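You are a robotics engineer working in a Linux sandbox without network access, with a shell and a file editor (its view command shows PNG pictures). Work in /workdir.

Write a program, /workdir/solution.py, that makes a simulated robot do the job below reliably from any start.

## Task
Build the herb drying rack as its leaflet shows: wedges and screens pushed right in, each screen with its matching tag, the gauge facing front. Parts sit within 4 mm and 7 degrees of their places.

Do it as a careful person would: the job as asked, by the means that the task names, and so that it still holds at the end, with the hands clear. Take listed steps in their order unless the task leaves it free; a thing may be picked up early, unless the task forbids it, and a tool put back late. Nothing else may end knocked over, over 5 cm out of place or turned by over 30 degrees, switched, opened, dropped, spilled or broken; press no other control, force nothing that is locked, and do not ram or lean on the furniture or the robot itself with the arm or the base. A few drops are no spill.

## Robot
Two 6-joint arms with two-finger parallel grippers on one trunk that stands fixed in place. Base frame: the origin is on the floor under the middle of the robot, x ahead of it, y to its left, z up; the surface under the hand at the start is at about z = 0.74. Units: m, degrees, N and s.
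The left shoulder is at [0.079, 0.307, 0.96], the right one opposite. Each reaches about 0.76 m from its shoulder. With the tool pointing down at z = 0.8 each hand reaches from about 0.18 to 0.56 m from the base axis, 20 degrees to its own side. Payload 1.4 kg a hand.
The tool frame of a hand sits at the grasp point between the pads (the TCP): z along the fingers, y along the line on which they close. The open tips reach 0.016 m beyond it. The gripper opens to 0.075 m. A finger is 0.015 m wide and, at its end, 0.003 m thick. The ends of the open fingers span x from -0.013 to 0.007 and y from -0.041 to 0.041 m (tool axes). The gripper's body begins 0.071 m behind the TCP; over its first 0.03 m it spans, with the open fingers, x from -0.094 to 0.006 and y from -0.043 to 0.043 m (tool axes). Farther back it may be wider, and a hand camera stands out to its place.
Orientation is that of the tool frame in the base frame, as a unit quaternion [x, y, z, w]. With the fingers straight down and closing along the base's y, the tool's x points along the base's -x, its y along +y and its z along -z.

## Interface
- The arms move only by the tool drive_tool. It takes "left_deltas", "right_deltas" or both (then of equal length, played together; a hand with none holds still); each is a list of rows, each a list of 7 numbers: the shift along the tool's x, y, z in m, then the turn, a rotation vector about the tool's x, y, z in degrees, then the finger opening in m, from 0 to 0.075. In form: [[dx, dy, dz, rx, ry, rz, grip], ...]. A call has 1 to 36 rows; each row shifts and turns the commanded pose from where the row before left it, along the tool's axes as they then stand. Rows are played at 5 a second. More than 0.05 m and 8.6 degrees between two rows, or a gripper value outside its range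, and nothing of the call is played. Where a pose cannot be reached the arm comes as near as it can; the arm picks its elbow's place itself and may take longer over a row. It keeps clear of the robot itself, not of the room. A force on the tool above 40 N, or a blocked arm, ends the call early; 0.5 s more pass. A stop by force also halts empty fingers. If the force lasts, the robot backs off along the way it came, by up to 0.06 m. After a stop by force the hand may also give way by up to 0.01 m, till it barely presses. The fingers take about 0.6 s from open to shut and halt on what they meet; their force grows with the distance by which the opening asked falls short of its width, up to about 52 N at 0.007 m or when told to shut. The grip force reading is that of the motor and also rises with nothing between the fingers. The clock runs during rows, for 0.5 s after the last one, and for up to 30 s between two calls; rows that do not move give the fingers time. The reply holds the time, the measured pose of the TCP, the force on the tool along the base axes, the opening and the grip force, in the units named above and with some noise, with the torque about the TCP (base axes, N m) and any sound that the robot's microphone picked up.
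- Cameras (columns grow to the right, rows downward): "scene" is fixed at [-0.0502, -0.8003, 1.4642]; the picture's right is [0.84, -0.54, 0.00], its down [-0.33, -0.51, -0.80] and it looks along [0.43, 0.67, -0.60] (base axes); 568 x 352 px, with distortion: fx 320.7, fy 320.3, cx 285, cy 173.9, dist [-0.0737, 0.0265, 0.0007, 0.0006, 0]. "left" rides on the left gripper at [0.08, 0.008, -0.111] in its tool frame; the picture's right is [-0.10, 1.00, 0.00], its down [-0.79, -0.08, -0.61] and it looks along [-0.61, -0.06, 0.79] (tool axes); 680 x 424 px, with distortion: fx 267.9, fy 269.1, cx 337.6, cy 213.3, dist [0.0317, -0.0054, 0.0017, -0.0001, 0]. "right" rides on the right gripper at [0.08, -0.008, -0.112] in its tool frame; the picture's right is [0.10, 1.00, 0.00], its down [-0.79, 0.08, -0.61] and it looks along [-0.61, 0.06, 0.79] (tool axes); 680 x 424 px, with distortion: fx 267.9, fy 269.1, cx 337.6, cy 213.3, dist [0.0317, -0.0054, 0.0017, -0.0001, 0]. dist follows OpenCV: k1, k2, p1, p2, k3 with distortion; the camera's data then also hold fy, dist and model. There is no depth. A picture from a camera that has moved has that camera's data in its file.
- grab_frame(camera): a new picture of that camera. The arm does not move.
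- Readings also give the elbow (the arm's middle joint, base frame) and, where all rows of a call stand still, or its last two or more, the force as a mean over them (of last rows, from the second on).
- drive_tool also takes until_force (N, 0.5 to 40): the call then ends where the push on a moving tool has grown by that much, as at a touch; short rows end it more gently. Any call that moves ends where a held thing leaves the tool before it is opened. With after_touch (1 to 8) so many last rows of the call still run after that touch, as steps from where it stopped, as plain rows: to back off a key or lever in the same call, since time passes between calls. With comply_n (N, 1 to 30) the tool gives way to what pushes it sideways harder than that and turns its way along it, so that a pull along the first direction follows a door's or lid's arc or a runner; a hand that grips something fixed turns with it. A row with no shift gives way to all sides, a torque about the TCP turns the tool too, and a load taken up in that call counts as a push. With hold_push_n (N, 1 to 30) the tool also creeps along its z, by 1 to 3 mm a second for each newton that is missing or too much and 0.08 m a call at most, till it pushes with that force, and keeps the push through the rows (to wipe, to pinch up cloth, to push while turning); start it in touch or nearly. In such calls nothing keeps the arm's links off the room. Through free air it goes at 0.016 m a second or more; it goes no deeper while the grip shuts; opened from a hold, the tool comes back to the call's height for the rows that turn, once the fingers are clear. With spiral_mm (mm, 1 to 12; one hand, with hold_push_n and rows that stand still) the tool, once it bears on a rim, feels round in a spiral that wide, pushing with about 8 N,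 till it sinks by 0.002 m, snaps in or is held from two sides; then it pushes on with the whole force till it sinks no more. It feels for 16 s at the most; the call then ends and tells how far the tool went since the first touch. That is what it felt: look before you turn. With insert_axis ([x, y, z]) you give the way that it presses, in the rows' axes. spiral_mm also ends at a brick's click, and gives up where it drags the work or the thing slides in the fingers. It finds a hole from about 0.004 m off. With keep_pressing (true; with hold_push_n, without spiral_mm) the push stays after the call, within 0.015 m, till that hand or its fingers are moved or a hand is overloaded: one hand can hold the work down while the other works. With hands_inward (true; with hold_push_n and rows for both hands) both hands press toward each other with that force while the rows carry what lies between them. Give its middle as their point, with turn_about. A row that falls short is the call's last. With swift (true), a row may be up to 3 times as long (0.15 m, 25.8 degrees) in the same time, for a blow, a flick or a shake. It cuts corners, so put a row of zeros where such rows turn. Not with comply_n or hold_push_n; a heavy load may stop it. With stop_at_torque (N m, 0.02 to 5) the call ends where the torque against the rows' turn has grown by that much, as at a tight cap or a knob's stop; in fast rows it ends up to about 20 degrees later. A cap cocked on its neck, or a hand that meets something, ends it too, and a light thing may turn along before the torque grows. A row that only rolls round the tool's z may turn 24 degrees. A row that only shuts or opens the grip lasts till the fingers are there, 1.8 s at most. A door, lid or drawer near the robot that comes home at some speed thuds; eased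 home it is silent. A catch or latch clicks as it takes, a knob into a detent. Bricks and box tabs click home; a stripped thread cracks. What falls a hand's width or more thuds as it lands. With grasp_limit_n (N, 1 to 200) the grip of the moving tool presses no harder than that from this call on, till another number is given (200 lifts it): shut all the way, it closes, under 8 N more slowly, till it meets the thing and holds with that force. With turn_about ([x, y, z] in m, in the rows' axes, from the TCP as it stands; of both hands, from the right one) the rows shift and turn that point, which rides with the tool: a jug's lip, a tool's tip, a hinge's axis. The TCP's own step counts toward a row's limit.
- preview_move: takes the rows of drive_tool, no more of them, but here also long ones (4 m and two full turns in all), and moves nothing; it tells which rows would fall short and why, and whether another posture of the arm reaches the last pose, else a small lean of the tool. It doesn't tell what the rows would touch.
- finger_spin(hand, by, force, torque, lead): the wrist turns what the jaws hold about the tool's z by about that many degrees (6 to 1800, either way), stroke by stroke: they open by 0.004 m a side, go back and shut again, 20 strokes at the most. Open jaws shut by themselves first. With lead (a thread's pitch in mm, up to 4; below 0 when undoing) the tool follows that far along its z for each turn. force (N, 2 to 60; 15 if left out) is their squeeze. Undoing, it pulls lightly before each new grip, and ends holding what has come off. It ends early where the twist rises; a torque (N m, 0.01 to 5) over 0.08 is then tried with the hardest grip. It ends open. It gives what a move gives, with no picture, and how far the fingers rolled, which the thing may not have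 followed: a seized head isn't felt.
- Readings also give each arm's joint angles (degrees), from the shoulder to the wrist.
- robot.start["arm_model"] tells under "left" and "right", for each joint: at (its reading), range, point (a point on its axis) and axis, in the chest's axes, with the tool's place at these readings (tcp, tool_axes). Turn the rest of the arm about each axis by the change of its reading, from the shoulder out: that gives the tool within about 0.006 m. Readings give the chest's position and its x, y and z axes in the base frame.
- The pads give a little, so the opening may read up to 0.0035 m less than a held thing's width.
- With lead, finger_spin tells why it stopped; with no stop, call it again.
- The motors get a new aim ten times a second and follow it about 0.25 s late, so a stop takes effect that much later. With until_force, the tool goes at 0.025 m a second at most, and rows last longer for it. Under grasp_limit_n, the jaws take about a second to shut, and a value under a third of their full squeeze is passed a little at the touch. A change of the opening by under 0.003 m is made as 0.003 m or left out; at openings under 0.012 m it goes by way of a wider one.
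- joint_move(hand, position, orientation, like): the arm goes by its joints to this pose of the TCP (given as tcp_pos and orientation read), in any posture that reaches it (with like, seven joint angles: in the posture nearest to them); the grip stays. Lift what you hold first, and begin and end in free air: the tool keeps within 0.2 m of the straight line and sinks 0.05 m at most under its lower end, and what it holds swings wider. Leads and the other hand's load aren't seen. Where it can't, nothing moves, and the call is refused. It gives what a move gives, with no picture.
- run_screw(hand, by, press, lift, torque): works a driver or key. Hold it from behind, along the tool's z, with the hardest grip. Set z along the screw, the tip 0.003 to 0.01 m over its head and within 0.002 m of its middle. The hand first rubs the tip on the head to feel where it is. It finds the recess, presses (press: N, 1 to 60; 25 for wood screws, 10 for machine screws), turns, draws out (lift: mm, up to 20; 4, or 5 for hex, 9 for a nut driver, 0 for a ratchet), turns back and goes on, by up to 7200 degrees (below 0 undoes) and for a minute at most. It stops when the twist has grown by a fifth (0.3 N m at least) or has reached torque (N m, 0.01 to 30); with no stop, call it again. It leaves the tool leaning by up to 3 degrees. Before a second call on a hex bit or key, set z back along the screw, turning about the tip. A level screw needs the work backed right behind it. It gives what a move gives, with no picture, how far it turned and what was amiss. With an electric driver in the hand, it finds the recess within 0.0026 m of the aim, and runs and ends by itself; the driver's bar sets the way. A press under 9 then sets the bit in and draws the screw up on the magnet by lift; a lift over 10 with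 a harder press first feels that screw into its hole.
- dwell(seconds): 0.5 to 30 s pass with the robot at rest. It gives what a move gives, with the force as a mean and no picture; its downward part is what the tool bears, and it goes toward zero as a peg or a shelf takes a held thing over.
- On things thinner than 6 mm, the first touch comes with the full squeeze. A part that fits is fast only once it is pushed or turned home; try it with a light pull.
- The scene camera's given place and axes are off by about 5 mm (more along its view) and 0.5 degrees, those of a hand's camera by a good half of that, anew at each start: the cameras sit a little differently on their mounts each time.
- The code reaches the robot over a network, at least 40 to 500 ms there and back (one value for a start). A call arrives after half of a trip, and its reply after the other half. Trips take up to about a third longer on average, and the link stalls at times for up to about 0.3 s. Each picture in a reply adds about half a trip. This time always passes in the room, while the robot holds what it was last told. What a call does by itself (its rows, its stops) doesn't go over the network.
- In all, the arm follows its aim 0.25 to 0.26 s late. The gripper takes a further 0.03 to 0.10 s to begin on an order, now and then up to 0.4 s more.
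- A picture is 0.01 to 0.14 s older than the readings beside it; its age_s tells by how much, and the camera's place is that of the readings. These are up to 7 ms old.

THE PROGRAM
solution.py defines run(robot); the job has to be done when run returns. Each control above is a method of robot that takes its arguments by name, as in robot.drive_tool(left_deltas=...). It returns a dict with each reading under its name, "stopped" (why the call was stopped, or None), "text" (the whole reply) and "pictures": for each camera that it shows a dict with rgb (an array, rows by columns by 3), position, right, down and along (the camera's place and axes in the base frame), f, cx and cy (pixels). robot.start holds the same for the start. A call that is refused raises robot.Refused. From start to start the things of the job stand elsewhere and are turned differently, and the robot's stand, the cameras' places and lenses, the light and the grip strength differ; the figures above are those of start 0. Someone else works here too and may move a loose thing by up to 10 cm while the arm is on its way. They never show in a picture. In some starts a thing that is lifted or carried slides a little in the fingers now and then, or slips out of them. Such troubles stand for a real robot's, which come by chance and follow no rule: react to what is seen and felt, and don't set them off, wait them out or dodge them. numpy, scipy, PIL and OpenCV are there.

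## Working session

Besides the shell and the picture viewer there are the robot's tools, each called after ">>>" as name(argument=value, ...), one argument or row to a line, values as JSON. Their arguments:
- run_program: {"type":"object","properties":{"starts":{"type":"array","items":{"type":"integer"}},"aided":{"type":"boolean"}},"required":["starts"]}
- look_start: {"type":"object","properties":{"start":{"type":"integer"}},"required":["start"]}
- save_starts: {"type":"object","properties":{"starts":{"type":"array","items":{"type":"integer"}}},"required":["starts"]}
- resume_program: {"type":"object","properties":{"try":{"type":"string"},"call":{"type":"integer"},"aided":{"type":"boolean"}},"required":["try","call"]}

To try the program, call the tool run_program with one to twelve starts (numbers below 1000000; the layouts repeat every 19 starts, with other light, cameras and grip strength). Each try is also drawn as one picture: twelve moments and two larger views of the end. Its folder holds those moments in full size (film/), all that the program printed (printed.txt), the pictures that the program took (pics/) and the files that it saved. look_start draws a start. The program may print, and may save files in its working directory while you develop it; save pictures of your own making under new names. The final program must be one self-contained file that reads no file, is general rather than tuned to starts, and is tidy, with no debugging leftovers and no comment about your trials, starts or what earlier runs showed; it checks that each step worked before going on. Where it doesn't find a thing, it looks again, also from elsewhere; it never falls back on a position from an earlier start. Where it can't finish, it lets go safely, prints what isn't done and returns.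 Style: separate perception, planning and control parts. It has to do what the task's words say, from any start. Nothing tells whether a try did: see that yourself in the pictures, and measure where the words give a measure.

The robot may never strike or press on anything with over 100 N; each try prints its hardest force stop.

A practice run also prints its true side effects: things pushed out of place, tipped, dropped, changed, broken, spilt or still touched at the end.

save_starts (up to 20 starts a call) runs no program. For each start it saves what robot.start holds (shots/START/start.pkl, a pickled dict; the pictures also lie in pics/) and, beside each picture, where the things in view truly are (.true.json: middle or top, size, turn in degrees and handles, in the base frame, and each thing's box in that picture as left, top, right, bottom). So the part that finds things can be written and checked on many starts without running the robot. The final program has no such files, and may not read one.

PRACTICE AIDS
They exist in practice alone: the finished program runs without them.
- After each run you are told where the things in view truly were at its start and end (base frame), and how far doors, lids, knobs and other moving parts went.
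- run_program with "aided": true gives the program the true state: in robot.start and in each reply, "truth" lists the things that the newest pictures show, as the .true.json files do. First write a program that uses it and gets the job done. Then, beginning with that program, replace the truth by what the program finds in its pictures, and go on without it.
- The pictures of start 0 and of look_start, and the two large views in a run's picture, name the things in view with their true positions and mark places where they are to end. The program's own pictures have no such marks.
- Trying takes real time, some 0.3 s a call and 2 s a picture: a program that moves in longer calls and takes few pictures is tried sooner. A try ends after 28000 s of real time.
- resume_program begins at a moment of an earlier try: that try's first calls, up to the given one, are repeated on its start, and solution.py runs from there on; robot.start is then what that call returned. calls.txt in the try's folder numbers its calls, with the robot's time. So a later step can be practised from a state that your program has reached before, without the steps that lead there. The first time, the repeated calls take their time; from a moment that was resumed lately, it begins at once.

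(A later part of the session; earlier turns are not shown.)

```bash
cd /workdir && ls && wc -l src/*.py dev/*.py && cat build.py && cat dev/hooks.py dev/run_steps.py
```

```text
build.py
dev
pics
runs
shots
solution.py
src
start0
tab.py
tab.txt
v
    27 src/00_head.py
   142 src/10_geometry.py
   261 src/20_shapes.py
   100 src/25_parts.py
   151 src/30_arm.py
   158 src/40_estimate.py
   253 src/42_picture.py
   267 src/44_world.py
   134 src/46_find.py
   203 src/50_space.py
   234 src/52_grips.py
    77 src/54_views.py
   137 src/60_control.py
   127 src/70_scout.py
   144 src/74_handle.py
    14 dev/data.py
    41 dev/explib.py
    15 dev/g1.py
    25 dev/g2.py
    10 dev/g3.py
    25 dev/h1.py
    88 dev/hooks.py
    39 dev/k1.py
    34 dev/k2.py
    12 dev/k3.py
    24 dev/kin.py
    32 dev/kin2.py
    28 dev/lay.py
    97 dev/lib0.py
    12 dev/m1.py
    18 dev/m2.py
    23 dev/m3.py
     8 dev/m4.py
    17 dev/m5.py
   164 dev/meas.py
    47 dev/mmodel.py
    14 dev/p1.py
    35 dev/r1.py
    27 dev/run_data.py
    34 dev/run_exp1.py
    12 dev/run_exp2.py
    30 dev/run_steps.py
     6 dev/run_survey.py
    32 dev/s1.py
     6 dev/sh.py
    18 dev/show.py
  2413 dev/sol.py
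    38 dev/survey1.py
    60 dev/survey2.py
    10 dev/t1.py
     8 dev/t10.py
    10 dev/t2.py
    28 dev/t3.py
    25 dev/t4.py
    26 dev/t5.py
    12 dev/t6.py
    12 dev/t7.py
    30 dev/t8.py
    20 dev/t9.py
    18 dev/vis.py
  6112 total
"""python3 build.py [dev files...] : concatenates src (and dev add-ons) into solution.py"""
import sys,glob
def build(extra=(),out='/workdir/solution.py'):
    s=''.join(open(f).read() for f in sorted(glob.glob('/workdir/src/*.py'))).rstrip()+'\n'
    for f in extra: s+='\n\n'+(open(f).read() if f.endswith('.py') else f+'\n')
    open(out,'w').write(s)
if __name__=='__main__':
    build(sys.argv[1:]); build((),'/workdir/dev/sol.py')
# ---- dev hooks ----
import time as _time, pickle as _pickle, os as _os, sys as _sys, traceback as _tb, functools as _ft
np.set_printoptions(precision=1,suppress=True,linewidth=220)
class _D: depth=0; n=0; calls=0; t0=_time.process_time(); truth={}; robot=None; world=None; prof={}; save=True; raw=[]; out=_sys.stdout
def _log(*a): print('%5.0f c%-4d'%(_time.process_time()-_D.t0,_D.calls)+' '*_D.depth,*a,flush=True,file=_D.out)
def _short(v):
    if isinstance(v,Body): return v.name
    if isinstance(v,Arm): return v.side
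    if isinstance(v,Seat): return '['+v.name+']'
    if isinstance(v,np.ndarray) and v.shape==(4,4): return _ps(v)
    if isinstance(v,(bool,np.bool_,str,type(None),int)): return str(v)
    if isinstance(v,float): return '%.4f'%v
    return '.'
def _ps(T):
    e=Rotation.from_matrix(T[:3,:3]).as_euler('ZYX',degrees=True); return '(%.1f %.1f %.1f|%.1f %.1f %.1f)'%(*(T[:3,3]/MM),*e)
def _trace(owner,*names,quiet=False):
    for name in names:
        f=getattr(owner,name) if owner else globals()[name]
        def g(*a,_f=f,_n=name,**k):
            if not quiet: _log(_n,' '.join(s for s in map(_short,[*a,*k.values()]) if s!='.')); _D.depth+=1
            t=_time.process_time()
            try:
                r=_f(*a,**k)
                if not quiet and _short(r) not in('.','None'): _log('->',_short(r))
                return r
            except Setback as e:
                if not getattr(e,'told',0): _log('!! Setback',e); e.told=1
                raise
            finally:
                if not quiet: _D.depth-=1
                p=_D.prof.setdefault(_n,[0,0]); p[0]+=1; p[1]+=_time.process_time()-t
        setattr(owner,name,g) if owner else globals().__setitem__(name,g)
def _overlay(world,pic,name,sc=1.5):
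    im=(255*np.clip(pic.light,0,1)**(0.75/2.2)).astype(np.uint8)[:,:,::-1]
    im=cv2.resize(im,None,fx=sc,fy=sc,interpolation=cv2.INTER_CUBIC); sight=Sight(world,pic.arm)
    for b in world.bodies:
        if b.known:
            e=sight.visible(pic.pose,b,b.shape.edges); uv=pic.lens.pixels(transform(invert(pic.pose)@b.pose,e.points))
            f=pic.fits.get(b); col=(255,255,0) if f is None or f.score>=GOOD_FIT else (0,0,255)
            for p in (uv+.5)*sc-.5: cv2.circle(im,(int(round(p[0]*8)),int(round(p[1]*8))),5,col,-1,cv2.LINE_AA,3)
    im=np.ascontiguousarray(im[::-1,::-1]); cv2.putText(im,name,(5,18),0,0.6,(0,255,255),2); cv2.imwrite('o_'+name+'.jpg',im,[1,88])
_fuse=World.fuse
def _fuse2(self,pic,bodies=None):
    r=_fuse(self,pic); _D.n+=1
    _log('pic',_D.n,pic.arm.side,'OK' if r else 'UNMATCHED',' '.join('%s %.2f/%.1f/%d'%(b.name[:3]+b.name.split()[-1][0],f.edges,f.colour,f.extent) for b,f in pic.fits.items() if f.extent>(0 if f.score<GOOD_FIT or isinstance(b.parent,Arm) or bodies else 400) and (bodies is None or b in bodies)))
    if _D.save: _overlay(self,pic,'%03d'%_D.n)
    return r
World.fuse=_fuse2
class _Robot:
    def __init__(s,r): s.r=r; s.start=r.start; s.Refused=r.Refused
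    def __getattr__(s,n):
        def f(**k):
            rep=getattr(s.r,n)(**k); _D.calls+=1
            for t in rep.get('truth') or []:
                if isinstance(t,dict): _D.truth.setdefault((t['name'],_D.calls),[]).append(t)
            if rep.get('stopped'): _log('STOPPED',rep['stopped'])
            return rep
        return f
def _report(world):
    R=invert(world.robot.pose); _log('board',_ps(R))
    for b in world.bodies[1:]:
        c=max([k[1] for k in _D.truth if k[0].split()[-1]==b.name.split()[-1] and k[0].split()[0] in b.name+' humidity' or k[0]=='wedge key'==b.name+' key'],default=None)
        ts=[t for k,v in _D.truth.items() if k[1]==c and (k[0]==b.name or b.name in k[0]) for t in v]
        p=place_of(R,b.centre); t=min(ts,key=lambda t:length(p-t['centre'])) if ts else None
        _log('  %-17s'%b.name,b.known,_ps(b.pose),'' if t is None else 'truth c%d d=%s yaw %.0f (est %.0f) tilt %s'%(c,(p-t['centre'])/MM,t['yaw'],Rotation.from_matrix((R@b.pose)[:3,:3]).as_euler('ZYX',degrees=True)[0]-90,t['tilt']))
def _profile(): _log({k:(v[0],round(v[1])) for k,v in _D.prof.items()})
def _checkpoint(rig,name):
    w=rig.world; e=w.estimate
    d=dict(values=e.values(),cov=e.covariance,calls=_D.calls,n=_D.n,parents=[e.frames.index(f.parent) if f.parent in e.frames else None for f in e.frames],
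      known=[b.known for b in w.bodies],seats=[None if p.seat is None else w.seats.index(p.seat) for p in w.parts],
      arms=[(a.joints,a.heading_drift,a.opening,rig.commands[a],rig.grips[a]) for a in w.arms],start=_D.start)
    _pickle.dump(d,open('ck_%s_c%d.pkl'%(name.replace(' ','_'),_D.calls),'wb'))
def _restore(path,robot=None):
    d=_pickle.load(open(path,'rb')); _D.start=d['start']; w=World(d['start']); e=w.estimate
    for f,v,p in zip(e.frames,d['values'],d['parents']): f.value=v; f.parent=None if p is None else e.frames[p]
    e.covariance=d['cov']; _D.calls=d['calls']; _D.n=d['n']
    for b,k in zip(w.bodies,d['known']): b.known=k
    for p,s in zip(w.parts,d['seats']):
        if s is not None: p.seat=w.seats[s]; w.seats[s].part=p
    class R: start=d['start']
    rig=Rig(R,w); rig.robot=robot
    for a,(j,h,o,c,g) in zip(w.arms,d['arms']): a.joints,a.heading_drift,a.opening=j,h,o; rig.commands[a]=c; rig.grips[a]=g
    return rig
def _begin(robot):
    _D.start={k:v for k,v in robot.start.items() if k!='truth'}; _D.t0=_time.process_time(); _D.out=open('log.txt','w'); return _Robot(robot)
_trace(Scout,'find_board','scan','examine','find')
_trace(Rig,'park')
_trace(None,'lying_places','ranked_views','plan_path',quiet=True); _trace(World,'fuse','picture',quiet=True)
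_trace(Handler,'take','check_grip','observe','insert','release','set_down','fill')
_trace(Scout,'search')
_pt=plan_transfer
def plan_transfer(w,p,seat,*a):
    t=_pt(w,p,seat,*a)
    _log('plan',p.name,None if t is None else '%s%d c%.2f %s > %s short %d'%(t.arm.side[0],t.grip.width/MM,t.cost,_ps(t.source.pose@t.grip.tool@turn(Y,np.pi)),_ps(t.target.pose@t.grip.tool@turn(Y,np.pi)),t.target.short/MM)); return t
_drive=Rig.drive; _REC=[]
def _drive2(self,arm,poses,still=0,**o):
    r=_drive(self,arm,poses,still,**o); t=self.reply
    _REC.append((arm.side,solve_joints(invert(ARM_ROOTS[arm.side])@self.commands[arm]),arm.joints,t.get(arm.side+'_mean force',t[arm.side+'_force']),t[arm.side+'_moment']))
    for l in t['text'].split('\n'):
        if not l.startswith(('left','right','chest','time','truth','stopped')): _log('TEXT',l[:200])
    return r
Rig.drive=_drive2
_sf=Rig.set_fingers
def _sf2(self,arm,o,**k):
    _sf(self,arm,o,**k)
    if o==0: _log('  width %.1f force %.0f'%(arm.opening/MM,self.reply[arm.side+'_finger_force']))
Rig.set_fingers=_sf2
def run(robot):
    robot=_begin(robot)
    if CK: rig=_restore(CK,robot); world=rig.world; rig.reply=robot.start
    else: world=World(robot.start); rig=Rig(robot,world)
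    scout=Scout(rig); handler=Handler(scout)
    try:
        if not CK: scout.survey(); _checkpoint(rig,'survey'); _report(world)
        for seat in [s for s in world.seats if s.part is None][:STEPS]:
            handler.fill(seat); _checkpoint(rig,seat.name)
    except Exception: _tb.print_exc(file=_sys.stdout)
    _report(world); _profile(); _pickle.dump(_REC,open('rec.pkl','wb'))
```

```bash
cd /workdir && cat src/00_head.py src/10_geometry.py src/20_shapes.py src/25_parts.py
```

```text
"""Builds the herb drying rack with a two-armed robot.

The file has these parts, each using only those before it:

  Geometry     poses, boxes and lines of sight
  Parts        the shapes of the kit, how each part can be held, and where it belongs
  Arms         kinematics, bulk and the ways in which a light arm differs from its readings
  Perception   one estimate of the arms' errors and all poses, fitted to edges in the pictures
  Planning     clearances, paths, camera views, grips and regrips
  Control      moving the arms and fingers, and pushing
  Task         the steps of the leaflet, each checked before the next

All poses are kept in the frame of the work board: its origin is the middle of the board's top,
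x points away from the robot, y to the robot's left and z up.
"""

import itertools
from dataclasses import dataclass, replace
from functools import cache, cached_property

import cv2
import numpy as np
from scipy.sparse.csgraph import dijkstra
from scipy.spatial import ConvexHull
from scipy.spatial.transform import Rotation


# ==================================================================================================
# Geometry.  Poses are 4 x 4 matrices, lengths are in metres, angles in radians.  A twist is a small
# shift followed by a rotation vector.  Most functions also take stacks of their arguments.
# ==================================================================================================

MM = 1e-3
DEG = np.pi / 180
X, Y, Z = np.eye(3)


def unit(v):
    return v / np.maximum(np.linalg.norm(v, axis=-1, keepdims=True), 1e-12)


def length(v):
    return np.linalg.norm(v, axis=-1)


def make_pose(position=(0.0, 0.0, 0.0), rotation=np.eye(3)):
    position, rotation = np.asarray(position, float), np.asarray(rotation, float)
    pose = np.zeros(np.broadcast_shapes(position.shape[:-1], rotation.shape[:-2]) + (4, 4))
    pose[..., :3, :3], pose[..., :3, 3], pose[..., 3, 3] = rotation, position, 1.0
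    return pose


def shift_mm(x=0.0, y=0.0, z=0.0):
    return make_pose(np.array([x, y, z], float) * MM)


def rotation_of(vector):
    vector = np.array(vector, float)
    return Rotation.from_rotvec(vector.reshape(-1, 3)).as_matrix().reshape(vector.shape[:-1] + (3, 3))


def turn(axis, angle):
    """The pose that turns by an angle about X, Y or Z."""
    i = int(np.argmax(axis))
    j, k = (i + 1) % 3, (i + 2) % 3
    pose = np.zeros(np.shape(angle) + (4, 4))
    pose[..., i, i] = pose[..., 3, 3] = 1.0
    pose[..., j, j] = pose[..., k, k] = np.cos(angle)
    pose[..., k, j] = np.sin(angle)
    pose[..., j, k] = -pose[..., k, j]
    return pose


def invert(pose):
    back = np.swapaxes(pose[..., :3, :3], -1, -2)
    return make_pose(-(back @ pose[..., :3, 3:])[..., 0], back)


def transform(pose, points):
    """Carries points (n x 3) by a pose, or by each pose of a stack."""
    return points @ np.swapaxes(pose[..., :3, :3], -1, -2) + pose[..., None, :3, 3]


def place_of(pose, point):
    return pose[..., :3, :3] @ point + pose[..., :3, 3]


def shifted(pose, offset):
    return make_pose(offset) @ pose


def twist_pose(twist):
    twist = np.asarray(twist, float)
    return make_pose(twist[..., :3], rotation_of(twist[..., 3:]))


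def pose_twist(pose):
    vector = Rotation.from_matrix(pose[..., :3, :3].reshape(-1, 3, 3)).as_rotvec()
    return np.concatenate([pose[..., :3, 3], vector.reshape(pose.shape[:-2] + (3,))], -1)


def adjoint(pose):
    """Turns a twist in a pose's own axes into one in the axes that the pose is given in."""
    matrix = np.zeros((6, 6))
    matrix[:3, :3] = matrix[3:, 3:] = pose[:3, :3]
    matrix[:3, 3:] = np.cross(pose[:3, 3], pose[:3, :3].T).T
    return matrix


def gap_between(first, second):
    """The distance and the angle between two poses."""
    twist = pose_twist(invert(first) @ second)
    return length(twist[..., :3]), length(twist[..., 3:])


def blend(first, second, fractions):
    """Poses on the straight, evenly turning way from one pose to another."""
    return first @ twist_pose(np.asarray(fractions)[:, None] * pose_twist(invert(first) @ second))


def aligning(source, target):
    """The smallest rotation that takes one unit vector to another."""
    axis = np.cross(source, target)
    if length(axis) < 1e-9:
        axis = np.cross(source, X if abs(source[0]) < 0.9 else Y) * 1e-9
    return rotation_of(unit(axis) * np.arctan2(length(axis), source @ target))


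def box_corners(boxes):
    return boxes[..., np.array(list(itertools.product((0, 3), repeat=3))) + np.arange(3)].reshape(-1, 3)


def box_distance(points, boxes):
    """Signed distance from each point to each box; a box is its lowest and its highest corner."""
    beyond = np.abs(points[..., None, :] - (boxes[:, :3] + boxes[:, 3:]) / 2) - (boxes[:, 3:] - boxes[:, :3]) / 2
    outside = np.maximum(beyond, 0)
    deepest = np.maximum(np.maximum(beyond[..., 0], beyond[..., 1]), beyond[..., 2])
    return np.sqrt(np.einsum("...i,...i->...", outside, outside)) + np.minimum(deepest, 0)


def boxes_hide(eye, points, boxes):
    """Whether any box lies on the line of sight from the eye to each point."""
    sight = points - eye
    inverse = 1 / np.where(np.abs(sight) < 1e-12, 1e-12, sight)
    enter, leave = np.zeros((len(points), len(boxes))), np.ones((len(points), len(boxes)))
    for axis in range(3):
        low = np.outer(inverse[:, axis], boxes[:, axis] - eye[axis])
        high = np.outer(inverse[:, axis], boxes[:, axis + 3] - eye[axis])
        enter, leave = np.maximum(enter, np.minimum(low, high)), np.minimum(leave, np.maximum(low, high))
    return (enter < leave).any(1)


def hull_hides(eye, points, planes):
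    """The same for a convex solid, given by the equations of its faces."""
    rate = (points - eye) @ planes[:, :3].T
    crossing = -(planes[:, :3] @ eye + planes[:, 3]) / np.where(np.abs(rate) < 1e-12, 1e-12, rate)
    enter = np.where(rate < 0, crossing, 0).max(1, initial=0)
    leave = np.where(rate >= 0, crossing, 1).min(1, initial=1)
    return enter < leave


def spheres_hide(eye, points, centres, radii):
    sight = points - eye
    reach = length(sight)[:, None]
    along = np.clip(sight @ (centres - eye).T / reach, 0, reach)
    return (length(centres - eye) ** 2 - 2 * along * (sight @ (centres - eye).T) / reach + along ** 2
            < radii ** 2).any(1)


# ==================================================================================================
# Parts.  Shapes are unions of boxes, written in millimetres.
# ==================================================================================================

def block(x, y, z, paint=None):
    """A box.  Each of x, y and z is a span, or a width about zero."""
    spans = [sorted(s) if np.ndim(s) else (-s / 2, s / 2) for s in (x, y, z)]
    return np.array(spans, float).T.ravel() * MM, paint


def about(middle, width):
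    return middle - width / 2, middle + width / 2


def hollowed(solid, *holes):
    """The boxes that remain of a box when holes are cut from it."""
    pieces = [solid[0]]
    for hole, _ in holes:
        kept = []
        for piece in pieces:
            if (piece[:3] >= hole[3:]).any() or (piece[3:] <= hole[:3]).any():
                kept.append(piece)
                continue
            piece = piece.copy()
            for axis in (2, 1, 0):
                for near, far, sign in ((axis, axis + 3, 1), (axis + 3, axis, -1)):
                    if sign * piece[near] < sign * hole[near]:
                        kept.append(piece.copy())
                        kept[-1][far] = piece[near] = hole[near]
        pieces = kept
    return [(piece, solid[1]) for piece in pieces]


def sphere_directions(count):
    height = 1 - (2 * np.arange(count) + 1) / count
    angle = np.arange(count) * np.pi * (3 - np.sqrt(5))
    return np.column_stack([np.sqrt(1 - height ** 2) * np.cos(angle), np.sqrt(1 - height ** 2) * np.sin(angle), height])


VIEW_DIRECTIONS = sphere_directions(200).astype(np.float32)


@dataclass
class Samples:
    """Points on a shape: on its edges (way = tangent, label = line) or its faces (label = paint)."""
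    points: np.ndarray
    outward: np.ndarray
    ways: np.ndarray
    labels: np.ndarray

    def __len__(self):
        return len(self.points)

    def __getitem__(self, chosen):
        return Samples(self.points[chosen], self.outward[chosen], self.ways[chosen], self.labels[chosen])

    @staticmethod
    def joined(groups):
        return Samples(*(np.concatenate([getattr(g, name) for g in groups])
                         for name in ("points", "outward", "ways", "labels")))

    def moved(self, pose):
        rotation = pose[:3, :3].T
        return Samples(transform(pose, self.points), self.outward @ rotation, self.ways @ rotation, self.labels)

    def thinned(self, count):
        return self[np.random.default_rng(0).permutation(len(self))[:count]]

    def lifted(self):
        """The points, moved just clear of the surface for tests of visibility."""
        return self.points + 0.4 * MM * self.outward


def line_samples(start, end, outward, label, spacing):
    count = max(1, int(round(length(end - start) / spacing)))
    points = start + np.outer((np.arange(count) + 0.5) / count, end - start)
    return Samples(points, np.tile(outward, (count, 1)), np.tile(unit(end - start), (count, 1)), np.full(count, label))


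class Shape:
    """A union of boxes.  Round things have boxes for their bulk, but edges and faces of their own."""

    def __init__(self, blocks, spacing=2.5, bulk=(), round_edges=(), round_faces=()):
        self.drawn = np.array([box for box, _ in blocks])
        self.paints = [paint for _, paint in blocks]
        self.boxes = np.array([box for box, _ in [*blocks, *bulk]])
        self.bounds = np.concatenate([self.boxes[:, :3].min(0), self.boxes[:, 3:].max(0)])[None]
        self.centre = (self.bounds[0, :3] + self.bounds[0, 3:]) / 2
        self.radius = length(self.bounds[0, 3:] - self.centre)
        self.small = self.radius < 50 * MM
        self.spacing = spacing * MM
        self.round_edges, self.round_faces = round_edges, round_faces

    @cached_property
    def corners(self):
        boxes = self.drawn if self.round_edges else self.boxes
        points = np.vstack([box_corners(boxes), *(edges.points for edges in self.round_edges)])
        return points[ConvexHull(points).vertices]

    @cached_property
    def mass_centre(self):
        volumes = np.prod(self.boxes[:, 3:] - self.boxes[:, :3], axis=1)
        return volumes @ (self.boxes[:, :3] + self.boxes[:, 3:]) / 2 / volumes.sum()

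    @cached_property
    def rests(self):
        """The ways in which the shape can lie: its pose on the plane z = 0 with its weight over the
        origin, and the angle by which it can lean before it tips."""
        result = []
        for plane in np.unique(ConvexHull(self.corners).equations.round(4), axis=0):
            pose = make_pose(rotation=aligning(unit(plane[:3]), -Z)) @ make_pose(-self.mass_centre)
            points = transform(pose, self.corners)
            height = -points[:, 2].min()
            footing = ConvexHull(points[points[:, 2] < 0.1 * MM - height, :2], qhull_options="QJ")
            steadiness = np.arctan2(-footing.equations[:, 2].max(), height)
            if steadiness > 4 * DEG and all(gap_between(pose, other)[1] > 3 * DEG for other, _ in result):
                result.append((shifted(pose, height * Z), steadiness))
        return result

    def _paint_at(self, points):
        """A number for the paint of the box round each point; 0 in free air."""
        inside = box_distance(points, self.drawn) < 0
        numbers = np.array([self.paints.index(paint) + 1 for paint in self.paints])
        return np.where(inside.any(1), numbers[inside.argmax(1)], 0)

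    @cached_property
    def edges(self):
        """Samples of the creases, outlines and paint borders."""
        lines, seen = {}, set()
        groups = []
        for box, axis, first, second in itertools.product(self.drawn, range(3), (0, 3), (0, 3)):
            u, v = (axis + 1) % 3, (axis + 2) % 3
            start = box[:3].copy()
            start[u], start[v] = box[u + first], box[v + second]
            end = start.copy()
            end[axis] = box[axis + 3]
            label = lines.setdefault((axis, round(start[u], 5), round(start[v], 5)), len(lines))
            line = line_samples(start, end, np.zeros(3), label, self.spacing)
            quadrants = np.array([a * np.eye(3)[u] + b * np.eye(3)[v] for a in (1, -1) for b in (1, -1)])
            paints = np.array([self._paint_at(line.points + 0.1 * MM * q) for q in quadrants]).T
            filled = (paints > 0).sum(1)
            border = (filled == 2) & (paints.max(1) != np.where(paints > 0, paints, 99).min(1))
            line.outward = np.sign((paints == 0) @ quadrants)
            keys = [(label, int(place // self.spacing)) for place in line.points[:, axis]]
            keep = ((filled % 2 == 1) | border) & np.array([key not in seen for key in keys])
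            seen.update(itertools.compress(keys, keep))
            groups.append(line[keep])
        return Samples.joined([*groups, *self.round_edges])

    @cached_property
    def faces(self):
        """Samples of the free faces."""
        groups = []
        for (box, paint), axis, side in itertools.product(zip(self.drawn, self.paints), range(3), (0, 3)):
            counts = np.maximum(1, np.round((box[3:] - box[:3]) / (1.5 * self.spacing))).astype(int)
            ticks = [box[a] + (np.arange(n) + 0.5) / n * (box[a + 3] - box[a]) for a, n in enumerate(counts)]
            ticks[axis] = [box[axis + side]]
            points = np.array(list(itertools.product(*ticks)))
            normals = np.tile(np.eye(3)[axis] * (1 if side else -1), (len(points), 1))
            face = Samples(points, normals, normals, np.full(len(points), paint or "", dtype="U16"))
            groups.append(face[box_distance(face.lifted(), self.boxes).min(1) > 0])
        return Samples.joined([*groups, *self.round_faces])

    @cached_property
    def probes(self):
        """Points that stand for the shape when it is carried past others."""
        return np.vstack([self.corners[::1 + len(self.corners) // 50], self.edges.thinned(140).points])

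    @cached_property
    def sketch(self):
        """A few edge and face samples, each with a table of the directions that it is seen from."""
        result = []
        for samples in (self.edges.thinned(300), self.faces[self.faces.labels != ""].thinned(160)):
            seen = [~boxes_hide(self.centre + 2 * direction, samples.lifted(), self.boxes)
                    for direction in VIEW_DIRECTIONS]
            result.append((samples, np.array(seen)))
        return result


BOARD_THICKNESS = 12
BASE_TOP = 26                   # heights over the board
BAR_UNDERSIDE = BASE_TOP + 178
BAR_TOP = BAR_UNDERSIDE + 16
FIRST_RUNNER = BASE_TOP + 22
RUNNER_PITCH = 38
FRAME_OFFSET = 72
BASE_PLACE = shift_mm(75, 0, 0)
HERBS = ("nettle", "calendula", "lavender", "chamomile")       # from the bottom up


def board_shape():
    return Shape([block(330, 860, (-BOARD_THICKNESS, 0), "teal"),
                  block(about(90, 90), about(365, 90), (0, 22), "pine"),
                  block(about(-115, 20), about(365, 104), (0, 16), "pine"),
                  block(about(-45, 20), about(365, 104), (0, 16), "pine"),
                  block(about(80, 28), about(-395, 28), (0, 18), "pine")], spacing=5)


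def base_shape():
    slots = [block(74, about(side * FRAME_OFFSET, 10.8), (6, 30)) for side in (1, -1)]
    return Shape(hollowed(block(120, 190, (0, BASE_TOP), "walnut"), *slots), spacing=3)


def frame_shape():
    """A side frame: the origin is under its foot, the runners point along y."""
    blocks = [block(100, 17.4, (0, 12), "pine"), block(100, 7.6, (164, 178), "pine"),
              block(70, 8, (-18, 0), "pine")]
    blocks += hollowed(block(30, 8, (178, 213), "pine"), block(7.6, 20, (193.5, 204.2)))
    blocks += [block((side * 34, side * 50), 7.6, (12, 164), "pine") for side in (1, -1)]
    for level in 16 + RUNNER_PITCH * np.arange(4):
        blocks += [block(92, (3.8, 13), (level, level + 6), "pine"), block(68, 7.6, (level, level + 15), "pine")]
    return Shape(blocks, spacing=3)


def bar_shape():
    slots = [block(32, about(side * FRAME_OFFSET, 10), 40) for side in (1, -1)]
    return Shape(hollowed(block(48, 196, (0, 16), "cherry"), *slots, block(11.8, 11.8, 40)))


def wedge_shape():
    """A wedge: the pin points along x."""
    return Shape([block((-18.5, -5.5), 14, (0, 24), "red"), block((-5.5, 16), 6, (0.3, 7.8), "red")],
                 spacing=1.5, bulk=[block((16, 18.5), 4, (1, 5))])


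def screen_shape(herb):
    """A screen: the handle points along -x."""
    tray = hollowed(block((-34, 67.2), 132, (0, 12), "pine"), block((-35, 61.2), 120, 40))
    socket = hollowed(block((-57, -40), about(44, 26), (0, 16), "brass"), block(about(-48.8, 7), about(44, 15), (3, 20)))
    front = [block((-40, -34), 151.6, (0, 16), herb), block((-68, -40), 14.6, (0.5, 15.5), herb)]
    bed = Shape([block((-34, 61.2), 120, (0, 9), herb + " bed")]).faces
    return Shape(front + tray + socket, bulk=[block((-34, 61.2), 120, (0, 9))], round_faces=[bed[bed.outward[:, 2] > 0]])


def tag_shape(herb):
    """A tag: its face looks along -x."""
    return Shape([block(4, 36, (12, 28), herb), block(3.9, 12, (0, 12), herb)], spacing=1.5)


def gauge_shape():
    """The gauge: its dial looks along -x."""
    middle, radius, depth = 40, 22, 14
    angles = np.arange(0, 360, 5) * DEG
    spokes = np.column_stack([0 * angles, np.cos(angles), np.sin(angles)])
    tangents = np.cross(X, spokes)
    arcs = np.arange(len(angles)) // 9
    edges = [Samples((middle * Z + x * X + r * spokes) * MM, out * spokes + np.sign(x) * X, tangents, 1000 * number + arcs)
             for number, (x, r, out) in enumerate(((-6.8, 21.8, 1), (6.8, 21.8, 1), (-7.1, 19.4, 0)), 1)]
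    faces = []
    for side in (-1, 1):
        hub = np.array([side * depth / 2, 0, middle]) * MM
        discs = np.vstack([hub + r * MM * spokes[::step] for r, step in ((5, 9), (10, 4), (15, 3))])
        normals = np.tile(side * X, (len(discs), 1))
        faces.append(Samples(discs, normals, normals, np.full(len(discs), "dial" if side < 0 else "brass")))
    faces.append(Samples((middle * Z + radius * spokes) * MM, spokes, spokes, np.full(len(spokes), "brass")))
    bulk = [block(depth, 2 * radius * np.cos(a), about(middle, 2 * radius * np.sin(a)))
            for a in np.array([15, 30, 45, 60, 75]) * DEG]
    return Shape([block(10, 10, (0, 13), "brass"), block(12, 20, (13, 20.5), "brass")],
                 spacing=1.5, bulk=bulk, round_edges=edges, round_faces=faces)


@dataclass
class Pinch:
    """A pair of faces to hold: their normal and distance, and spots between them, as x, y, z and cost."""
    normal: np.ndarray
    width: float
    spots: list


@dataclass(eq=False)
class Kind:
    """What is common to parts of one sort.  A part goes in along `way`, in its own axes, by `stroke`;
    `tips` are its points that have to find the way in, and `push` is the force that drives it home."""
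    name: str
    shape: Shape
    pinches: list
    way: np.ndarray
    stroke: float
    tips: list
    push: float
    symmetries: tuple = (np.eye(4),)
    level: bool = False
    shortfalls: tuple = (0.0,)


def frame_kind():
    spots = [(side * x, 0, z, cost) for side in (1, -1)
             for x, z, cost in ((42, 168, 0.1), (25, 171, 0.05), (42, 152, 0.1), (42, 114, 0.1))]
    pinches = [Pinch(Y, 8, spots + [(0, 0, 171, 0), (0, 0, 186, 0.1)]), Pinch(X, 30, [(0, 0, 196, 0.5)])]
    pinches += [Pinch(X, 16, [(side * 42, 0, z, 0.4) for side in (1, -1) for z in (80, 118)])]
    return Kind("side frame", frame_shape(), pinches, -Z, 24 * MM, [(-35, 0, -18), (35, 0, -18)], 20)


def bar_kind():
    pinches = [Pinch(X, 48, [(0, y, z, abs(y) / 300) for y in range(-84, 85, 28) for z in (4, 8, 12)]),
               Pinch(Z, 16, [(x, y, 8, 0.2 + abs(y) / 300) for x in (-15, 15) for y in (-40, 0, 40)])]
    flips = tuple(shift_mm(z=8) @ turn(axis, np.pi) @ shift_mm(z=-8) for axis in (X, Y, Z))
    return Kind("top bar", bar_shape(), pinches, -Z, 41 * MM, [(0, -FRAME_OFFSET, 0), (0, FRAME_OFFSET, 0)], 20,
                symmetries=(np.eye(4), *flips))


def wedge_kind():
    pinches = [Pinch(X, 13, [(-12, y, z, 0) for y in (-4, 0, 4) for z in (15, 18, 20)]),
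               Pinch(Y, 14, [(x, 0, z, 0) for x in (-12, -15) for z in (6, 12, 18)]),
               Pinch(Z, 24, [(-12, y, 12, 0.1) for y in (-4, 0, 4)])]
    return Kind("wedge", wedge_shape(), pinches, X, 29 * MM, [(17, 0, 4), (-5, 0, 4)], 20, shortfalls=(0.0, 12 * MM))


def screen_kind(herb):
    pinches = [Pinch(Y, 14.6, [(x, 0, z, cost) for x, cost in ((-51, 0), (-56, 0.03), (-61, 0.12)) for z in (8, 10, 12)])]
    return Kind(herb + " screen", screen_shape(herb), pinches, X, 108 * MM, [(67, -66, 0), (67, 66, 0)], 15, level=True,
                shortfalls=(0.0, 25 * MM))


def tag_kind(herb):
    pinches = [Pinch(Y, 36, [(0, 0, 20, 0), (0, 0, 23, 0.05)]),
               Pinch(X, 4, [(0, y, 21, abs(y) / 200) for y in (-11, 0, 11)])]
    return Kind(herb + " tag", tag_shape(herb), pinches, -Z, 17 * MM, [(0, -6, 0), (0, 6, 0)], 12)


def gauge_kind():
    pinches = [Pinch(Y, 44, [(0, 0, 40, 0)]), Pinch(X, 14, [(0, 0, 40, 0), (0, 0, 52, 0.05), (0, 12, 44, 0.1), (0, -12, 44, 0.1)])]
    return Kind("gauge", gauge_shape(), pinches, -Z, 19 * MM, [(0, -5, 0), (0, 5, 0)], 15)


@dataclass(eq=False)
class Seat:
    """A part's place in the rack: its pose on the base, the seats of the parts that hold it, and
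    the part once it is there."""
    name: str
    kind: Kind
    nominal: np.ndarray
    holders: tuple = ()
    part: object = None


def leaflet_seats():
    """The seats in the order of the leaflet's steps."""
    frame, wedge = frame_kind(), wedge_kind()
    frames = (Seat("right frame", frame, shift_mm(0, -FRAME_OFFSET, BASE_TOP)),
              Seat("left frame", frame, shift_mm(0, FRAME_OFFSET, BASE_TOP) @ turn(Z, np.pi)))
    bar = Seat("top bar", bar_kind(), shift_mm(z=BAR_UNDERSIDE), frames)
    seats = [*frames, bar]
    for side, seat in zip(("right", "left"), frames):
        pinned = seat.nominal @ shift_mm(0, -1.5, BAR_TOP - BASE_TOP) @ turn(Z, -np.pi / 2)
        seats.append(Seat(side + " wedge", wedge, pinned, (seat,)))
    for level, herb in enumerate(HERBS):
        screen = Seat(herb + " screen", screen_kind(herb), shift_mm(-16, 0, FIRST_RUNNER + level * RUNNER_PITCH), frames)
        seats += [screen, Seat(herb + " tag", tag_kind(herb), screen.nominal @ shift_mm(-48.7, 44, 4), (screen,))]
    return [*seats, Seat("gauge", gauge_kind(), shift_mm(z=BAR_TOP - 13), (bar,))]


# Where the board's own holders keep parts, as far as they do.
HOLDER_POSES = {
    "side frame": [shift_mm(90, 337, 22), shift_mm(90, 393, 22) @ turn(Z, np.pi)],
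    "nettle tag": [shift_mm(-115, 334, 5)], "calendula tag": [shift_mm(-115, 396, 5)],
    "lavender tag": [shift_mm(-45, 334, 5)], "chamomile tag": [shift_mm(-45, 396, 5)],
    "gauge": [shift_mm(80, -395, 5) @ turn(Z, quarter * np.pi / 2) for quarter in range(4)],
}
```

```bash
cd /workdir && cat src/30_arm.py src/40_estimate.py
```

```text
# ==================================================================================================
# Arms.  Joint angles are counted from the pose with the upper arm upright and the hand ahead, and
# poses are given from the point where the first joint's axis meets the height of the shoulder.
# ==================================================================================================

SIDES = ("left", "right")
ARM_ROOTS = {"left": shift_mm(60, 300, 960), "right": shift_mm(60, -300, 960)}
LINKS = np.array([[0, 0, 0], [20, 0, 0], [0, 0, 264], [245, 0, 60], [74, 0, 0], [0, 0, 0]]) * MM
JOINT_AXES = np.array([Z, Y, Y, Y, Z, X])
JOINT_LIMITS = np.array([[-148, 148], [-88, 118], [-88, 85], [-88, 88], [-88, 88], [-118, 118]]) * DEG
WRIST_TO_TOOL = shift_mm(166.3, 0, -44.1) @ turn(Y, np.pi / 2)
FULL_OPENING = 75 * MM


def link_poses(joints):
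    """The poses of the six links and of the tool."""
    pose, poses = np.eye(4), []
    for i in range(6):
        pose = pose @ make_pose(LINKS[i]) @ turn(JOINT_AXES[i], joints[..., i])
        poses.append(pose)
    return np.stack([*poses, pose @ WRIST_TO_TOOL], -3)


def tool_pose(joints):
    return link_poses(joints)[..., 6, :, :]


def solve_joints(tool):
    """The joint angles for a tool pose; the elbow is straight where the pose is out of reach."""
    wrist = tool @ invert(WRIST_TO_TOOL)
    place = wrist[..., :3, 3]
    heading = np.arctan2(place[..., 1], place[..., 0])
    m = turn(Z, -heading) @ wrist
    swing = np.arcsin(np.clip(m[..., 1, 0], -1, 1))
    dip = np.arctan2(-m[..., 2, 0], m[..., 0, 0])
    roll = np.arctan2(-m[..., 1, 2], m[..., 1, 1])
    out = length(place[..., :2]) - LINKS[1, 0] - LINKS[4, 0] * np.cos(dip)
    up = place[..., 2] + LINKS[4, 0] * np.sin(dip)
    upper, fore = length(LINKS[2]), length(LINKS[3])
    bend = np.arccos(np.clip((out ** 2 + up ** 2 - upper ** 2 - fore ** 2) / (2 * upper * fore), -1, 1))
    shoulder = np.arctan2(out, up) - np.arctan2(fore * np.sin(bend), upper + fore * np.cos(bend))
    elbow = bend - np.arctan2(LINKS[3, 0], LINKS[3, 2])
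    return np.stack([heading, shoulder, elbow, dip - shoulder - elbow, swing, roll], -1)


def joint_room(joints):
    """How far the joints are from their stops and the elbow from being stretched."""
    stops = np.minimum(joints - JOINT_LIMITS[:, 0], JOINT_LIMITS[:, 1] - joints).min(-1)
    return np.minimum(stops, (joints[..., 2] + np.arctan2(LINKS[3, 0], LINKS[3, 2])) / 2 - 4 * DEG)


def joint_twists(poses):
    """The twist of the tool, about the arm's root, for a turn of each joint."""
    axes = (poses[..., :6, :3, :3] @ JOINT_AXES[:, :, None])[..., 0]
    return np.concatenate([np.cross(poses[..., :6, :3, 3], axes), axes], -1)


LINK_MASSES = np.array([0, 1.0, 0.9, 0.45, 0.4, 0.6])
LINK_MIDDLES = np.array([[0, 0, 0], [0, 0, 132], [122, 0, 30], [37, 0, 20], [0, 0, 0], [76, 0, -4]]) * MM


def gravity_torques(poses):
    middles = (poses[..., :6, :3, :3] @ LINK_MIDDLES[:, :, None])[..., 0] + poses[..., :6, :3, 3]
    twists = joint_twists(poses)
    rises = twists[..., :, None, 2] + np.cross(twists[..., :, None, 3:], middles[..., None, :, :])[..., 2]
    return -9.81 * (np.triu(rises) @ LINK_MASSES)


# A joint's true angle differs from its reading by an offset, by sag under the torque that it bears,
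# by backlash and by a remainder that changes from posture to posture.  These are the terms' usual
# sizes and spreads, six to a row.
JOINT_ERROR_USUAL = np.array([[0, 0, 0, 0, 0, 0], [0, 0.05, 0.01, 0.36, 0.6, 0.3],
                              [-0.09, 0, 0, 0.12, 0.1, 0], [0, 0, 0, 0, 0, 0]]).ravel() * DEG
JOINT_ERROR_SPREAD = np.array([[0.5, 0.6, 0.6, 1.8, 1.8, 1.8], [0, 0.04, 0.04, 0.15, 0.25, 0.3],
                               [0.04, 0, 0, 0.06, 0.06, 0.05], [0.05, 0.04, 0.04, 0.08, 0.08, 0.1]]).ravel() * DEG
ROOT_ERROR_USUAL = twist_pose([0, 0, -1.3 * MM, 0, -1.05 * DEG, 0])
ROOT_ERROR_SPREAD = np.array([4 * MM, 4 * MM, 2.5 * MM, 0.2 * DEG, 0.4 * DEG, 0.1 * DEG])
CAMERA_ERROR_SPREAD = np.array([2.5 * MM] * 3 + [0.7 * DEG] * 3)


def joint_error_factors(joints, heading_drift):
    """What the four rows of error terms are multiplied by; heading_drift is joint 1's last way."""
    torques = gravity_torques(link_poses(joints))
    slack = np.tanh(torques / 0.03)
    slack[..., 0] = heading_drift
    return np.stack([np.ones_like(torques), torques, slack, np.ones_like(torques)], -2)


# A finger's sections from the tip back, in the tool's axes: z, the back edge's x, and the thickness.
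FINGER_SECTIONS = np.array([[16, -4, 2.5], [0, -19, 4.5], [-10, -28, 6.5], [-20, -38, 10], [-32, -50, 15.5],
                            [-41, -63, 19.5], [-48, -80, 22], [-52, -96, 23], [-70, -96, 28]]) * MM
FINGER_FRONT = 7 * MM
HAND_BODY = block((-96, 8), 84, (-90, -61))[0]


def finger_corners(sections):
    """Corners of the finger on the side of +y, with the hand shut."""
    return np.array([(x, y, z) for z, back, thickness in sections
                     for x in (FINGER_FRONT, back) for y in (0, thickness)])


def finger_points():
    points = []
    for z in np.array([16, 12, 8, 4, 0, -5, -10, -16, -22, -29, -36, -43, -48, -52, -61, -70]) * MM:
        back, thickness = (np.interp(-z, -FINGER_SECTIONS[:, 0], FINGER_SECTIONS[:, i]) for i in (1, 2))
        count = min(2 + int((FINGER_FRONT - back) / (6 * MM)), 7)
        points += [(x, y, z) for x in np.linspace(FINGER_FRONT, back, count) for y in (0, thickness)]
        points += [(x, thickness / 2, z) for x in (FINGER_FRONT, back) if thickness > 8 * MM]
    return np.array(points)


FINGER_POINTS = finger_points()
FINGER_HULLS = [finger_corners(FINGER_SECTIONS[:4]), finger_corners(FINGER_SECTIONS[3:6]),
                finger_corners(FINGER_SECTIONS[5:])]


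def sphere_row(start, end, count, radius):
    return np.column_stack([np.linspace(start, end, count), np.full(count, radius)]) * MM


# Spheres that cover the rest of the arm, as x, y, z and radius, by the index of their link.
ARM_SPHERES = {
    0: sphere_row((0, 0, -75), (15, 0, 0), 3, 55),
    1: sphere_row((0, 0, 50), (0, 0, 264), 6, 45),
    2: sphere_row((10, 0, 50), (245, 0, 60), 8, 38),
    3: np.vstack([sphere_row((25, 0, 0), (50, 0, 5), 2, 36), sphere_row((74, 0, 47), (74, 0, 70), 2, 36)]),
    6: np.vstack([*(sphere_row((-86, y, -78), (-3, y, -78), 6, 13) for y in (-32, -11, 11, 32)),
                  sphere_row((-44, 0, -105), (-44, 0, -175), 5, 31), sphere_row((-83, -9, -97), (-83, 9, -97), 2, 16),
                  sphere_row((-10, 0, -121), (70, 0, -121), 9, 9), sphere_row((88, -9, -121), (88, 9, -121), 2, 17)]),
}
HAND_BODY_SPHERE = ARM_SPHERES[6][0, 3]
SPHERE_RADII = np.concatenate([spheres[:, 3] for spheres in ARM_SPHERES.values()])
SPHERE_LINKS = np.concatenate([np.full(len(spheres), link) for link, spheres in ARM_SPHERES.items()])


def sphere_centres(poses):
    return np.concatenate([transform(poses[..., link, :, :], spheres[:, :3])
                           for link, spheres in ARM_SPHERES.items()], -2)


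def both_fingers(points, opening):
    """Points of one finger, placed on both fingers at an opening."""
    one = points + opening / 2 * Y
    return np.vstack([one, one * (1, -1, 1)])


def aimed_tool(position, yaw=0.0, pitch=0.0, roll=0.0):
    """A tool pose.  With no turn the fingers point down, and pitch raises them toward +x."""
    return make_pose(position) @ turn(Z, yaw) @ turn(Y, np.pi - np.asarray(pitch)) @ turn(Z, roll)


# ==================================================================================================
# Perception: the estimate of where everything is
# ==================================================================================================

def spread(shift, angle):
    """Standard deviations of a twist, from millimetres and degrees: one number or three of each."""
    return np.concatenate([np.broadcast_to(shift, 3) * MM, np.broadcast_to(angle, 3) * DEG])


class Frame:
    """A pose that is estimated relative to a parent frame, or to the board if it has none."""
    slot = slice(0, 0)

    def __init__(self, parent, value):
        self.parent, self.value = parent, value

    @property
    def local(self):
        return self.value

    @property
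    def pose(self):
        return self.local if self.parent is None else self.parent.pose @ self.local

    def stepped(self, value, step):
        return value @ twist_pose(step)

    def own_jacobian(self):
        return adjoint(self.pose)

    def jacobian(self, size):
        """The twist of this frame about the board's origin for a change in each unknown."""
        matrix = np.zeros((6, size)) if self.parent is None else self.parent.jacobian(size)
        if self.slot.stop:
            matrix[:, self.slot] = self.own_jacobian()
        return matrix


class Body(Frame):
    """A frame with a shape.  It takes part in seeing and planning only while it is known."""

    def __init__(self, name, shape, parent=None, value=np.eye(4), known=True):
        super().__init__(parent, value)
        self.name, self.shape, self.known = name, shape, known

    @property
    def centre(self):
        return place_of(self.pose, self.shape.centre)


class Part(Body):
    """A loose part of the kit; grip is how it was last taken, and seat its place in the rack once it is there."""

    def __init__(self, kind):
        super().__init__(kind.name, kind.shape, known=False)
        self.kind, self.grip, self.seat = kind, None, None


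class Arm(Frame):
    """An arm.  As a frame it is the true pose of the tool, and its value is the joints' errors."""

    def __init__(self, side, robot_frame):
        super().__init__(Frame(robot_frame, ARM_ROOTS[side] @ ROOT_ERROR_USUAL), JOINT_ERROR_USUAL)
        self.side = side
        self.camera = Frame(self, np.eye(4))
        self.joints = np.zeros(6)
        self.heading_drift = 0.0
        self.opening = FULL_OPENING

    def errors(self, joints):
        return (joint_error_factors(joints, self.heading_drift) * self.value.reshape(4, 6)).sum(-2)

    @property
    def true_joints(self):
        return self.joints + self.errors(self.joints)

    @property
    def local(self):
        return tool_pose(self.true_joints)

    def stepped(self, value, step):
        return value + step

    def own_jacobian(self):
        twists = joint_twists(link_poses(self.true_joints)).T
        factors = joint_error_factors(self.joints, self.heading_drift)
        return adjoint(self.parent.pose) @ np.tile(twists, 4) * factors.ravel()

    def links_at(self, joints):
        """The links' true poses when the joints read these angles."""
        return self.parent.pose @ link_poses(joints + self.errors(joints))

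    def joints_for(self, tool):
        """The joint readings at which the tool truly has a pose."""
        true = solve_joints(invert(self.parent.pose) @ tool)
        return true - self.errors(true - self.errors(true))


class Estimate:
    """The frames and the joint covariance of their errors: an iterated Kalman filter."""

    def __init__(self):
        self.frames, self.covariance = [], np.zeros((0, 0))

    @property
    def size(self):
        return len(self.covariance)

    def add(self, frame, spreads):
        frame.slot = slice(self.size, self.size + len(spreads))
        self.covariance = np.pad(self.covariance, (0, len(spreads)))
        self.covariance[frame.slot, frame.slot] = np.diag(spreads ** 2)
        self.frames.append(frame)
        return frame

    def loosen(self, frame, spreads, axes):
        """Adds uncertainty to a frame, with spreads given in the axes of some pose."""
        mapping = adjoint(invert(frame.pose) @ axes) * spreads
        self.covariance[frame.slot, frame.slot] += mapping @ mapping.T

    def reset(self, frame, parent, value, spreads, axes=None):
        """Gives a frame a new parent and pose, unrelated to its old one."""
        frame.parent, frame.value = parent, value
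        self.covariance[frame.slot] = self.covariance[:, frame.slot] = 0
        self.loosen(frame, spreads, frame.pose if axes is None else axes)

    def arm_moved(self, arm, joints):
        """Takes new joint readings; the posture-bound part of the arm's error fades with the move."""
        change = joints - arm.joints
        kept = np.exp(-length(change) / (25 * DEG))
        fading = slice(arm.slot.stop - 6, arm.slot.stop)
        self.covariance[fading] *= kept
        self.covariance[:, fading] *= kept
        self.covariance[fading, fading] += np.diag((1 - kept ** 2) * JOINT_ERROR_SPREAD[-6:] ** 2)
        arm.value = arm.value * np.repeat([1, 1, 1, kept], 6)
        arm.heading_drift = float(np.clip(arm.heading_drift + change[0] / (0.15 * DEG), -1, 1))
        arm.joints = joints

    def relative_jacobian(self, frame, other, axes=np.eye(4)):
        return adjoint(invert(axes)) @ (frame.jacobian(self.size) - other.jacobian(self.size))

    def relative_covariance(self, frame, other, axes):
        jacobian = self.relative_jacobian(frame, other, axes)
        return jacobian @ self.covariance @ jacobian.T

    def values(self):
        return [frame.value for frame in self.frames]

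    def apply(self, values, correction):
        for frame, value in zip(self.frames, values):
            frame.value = frame.stepped(value, correction[frame.slot])

    def narrowed(self, information):
        """The covariance after measurements with this information matrix."""
        result = np.linalg.solve(np.eye(self.size) + self.covariance @ information, self.covariance)
        return (result + result.T) / 2
```

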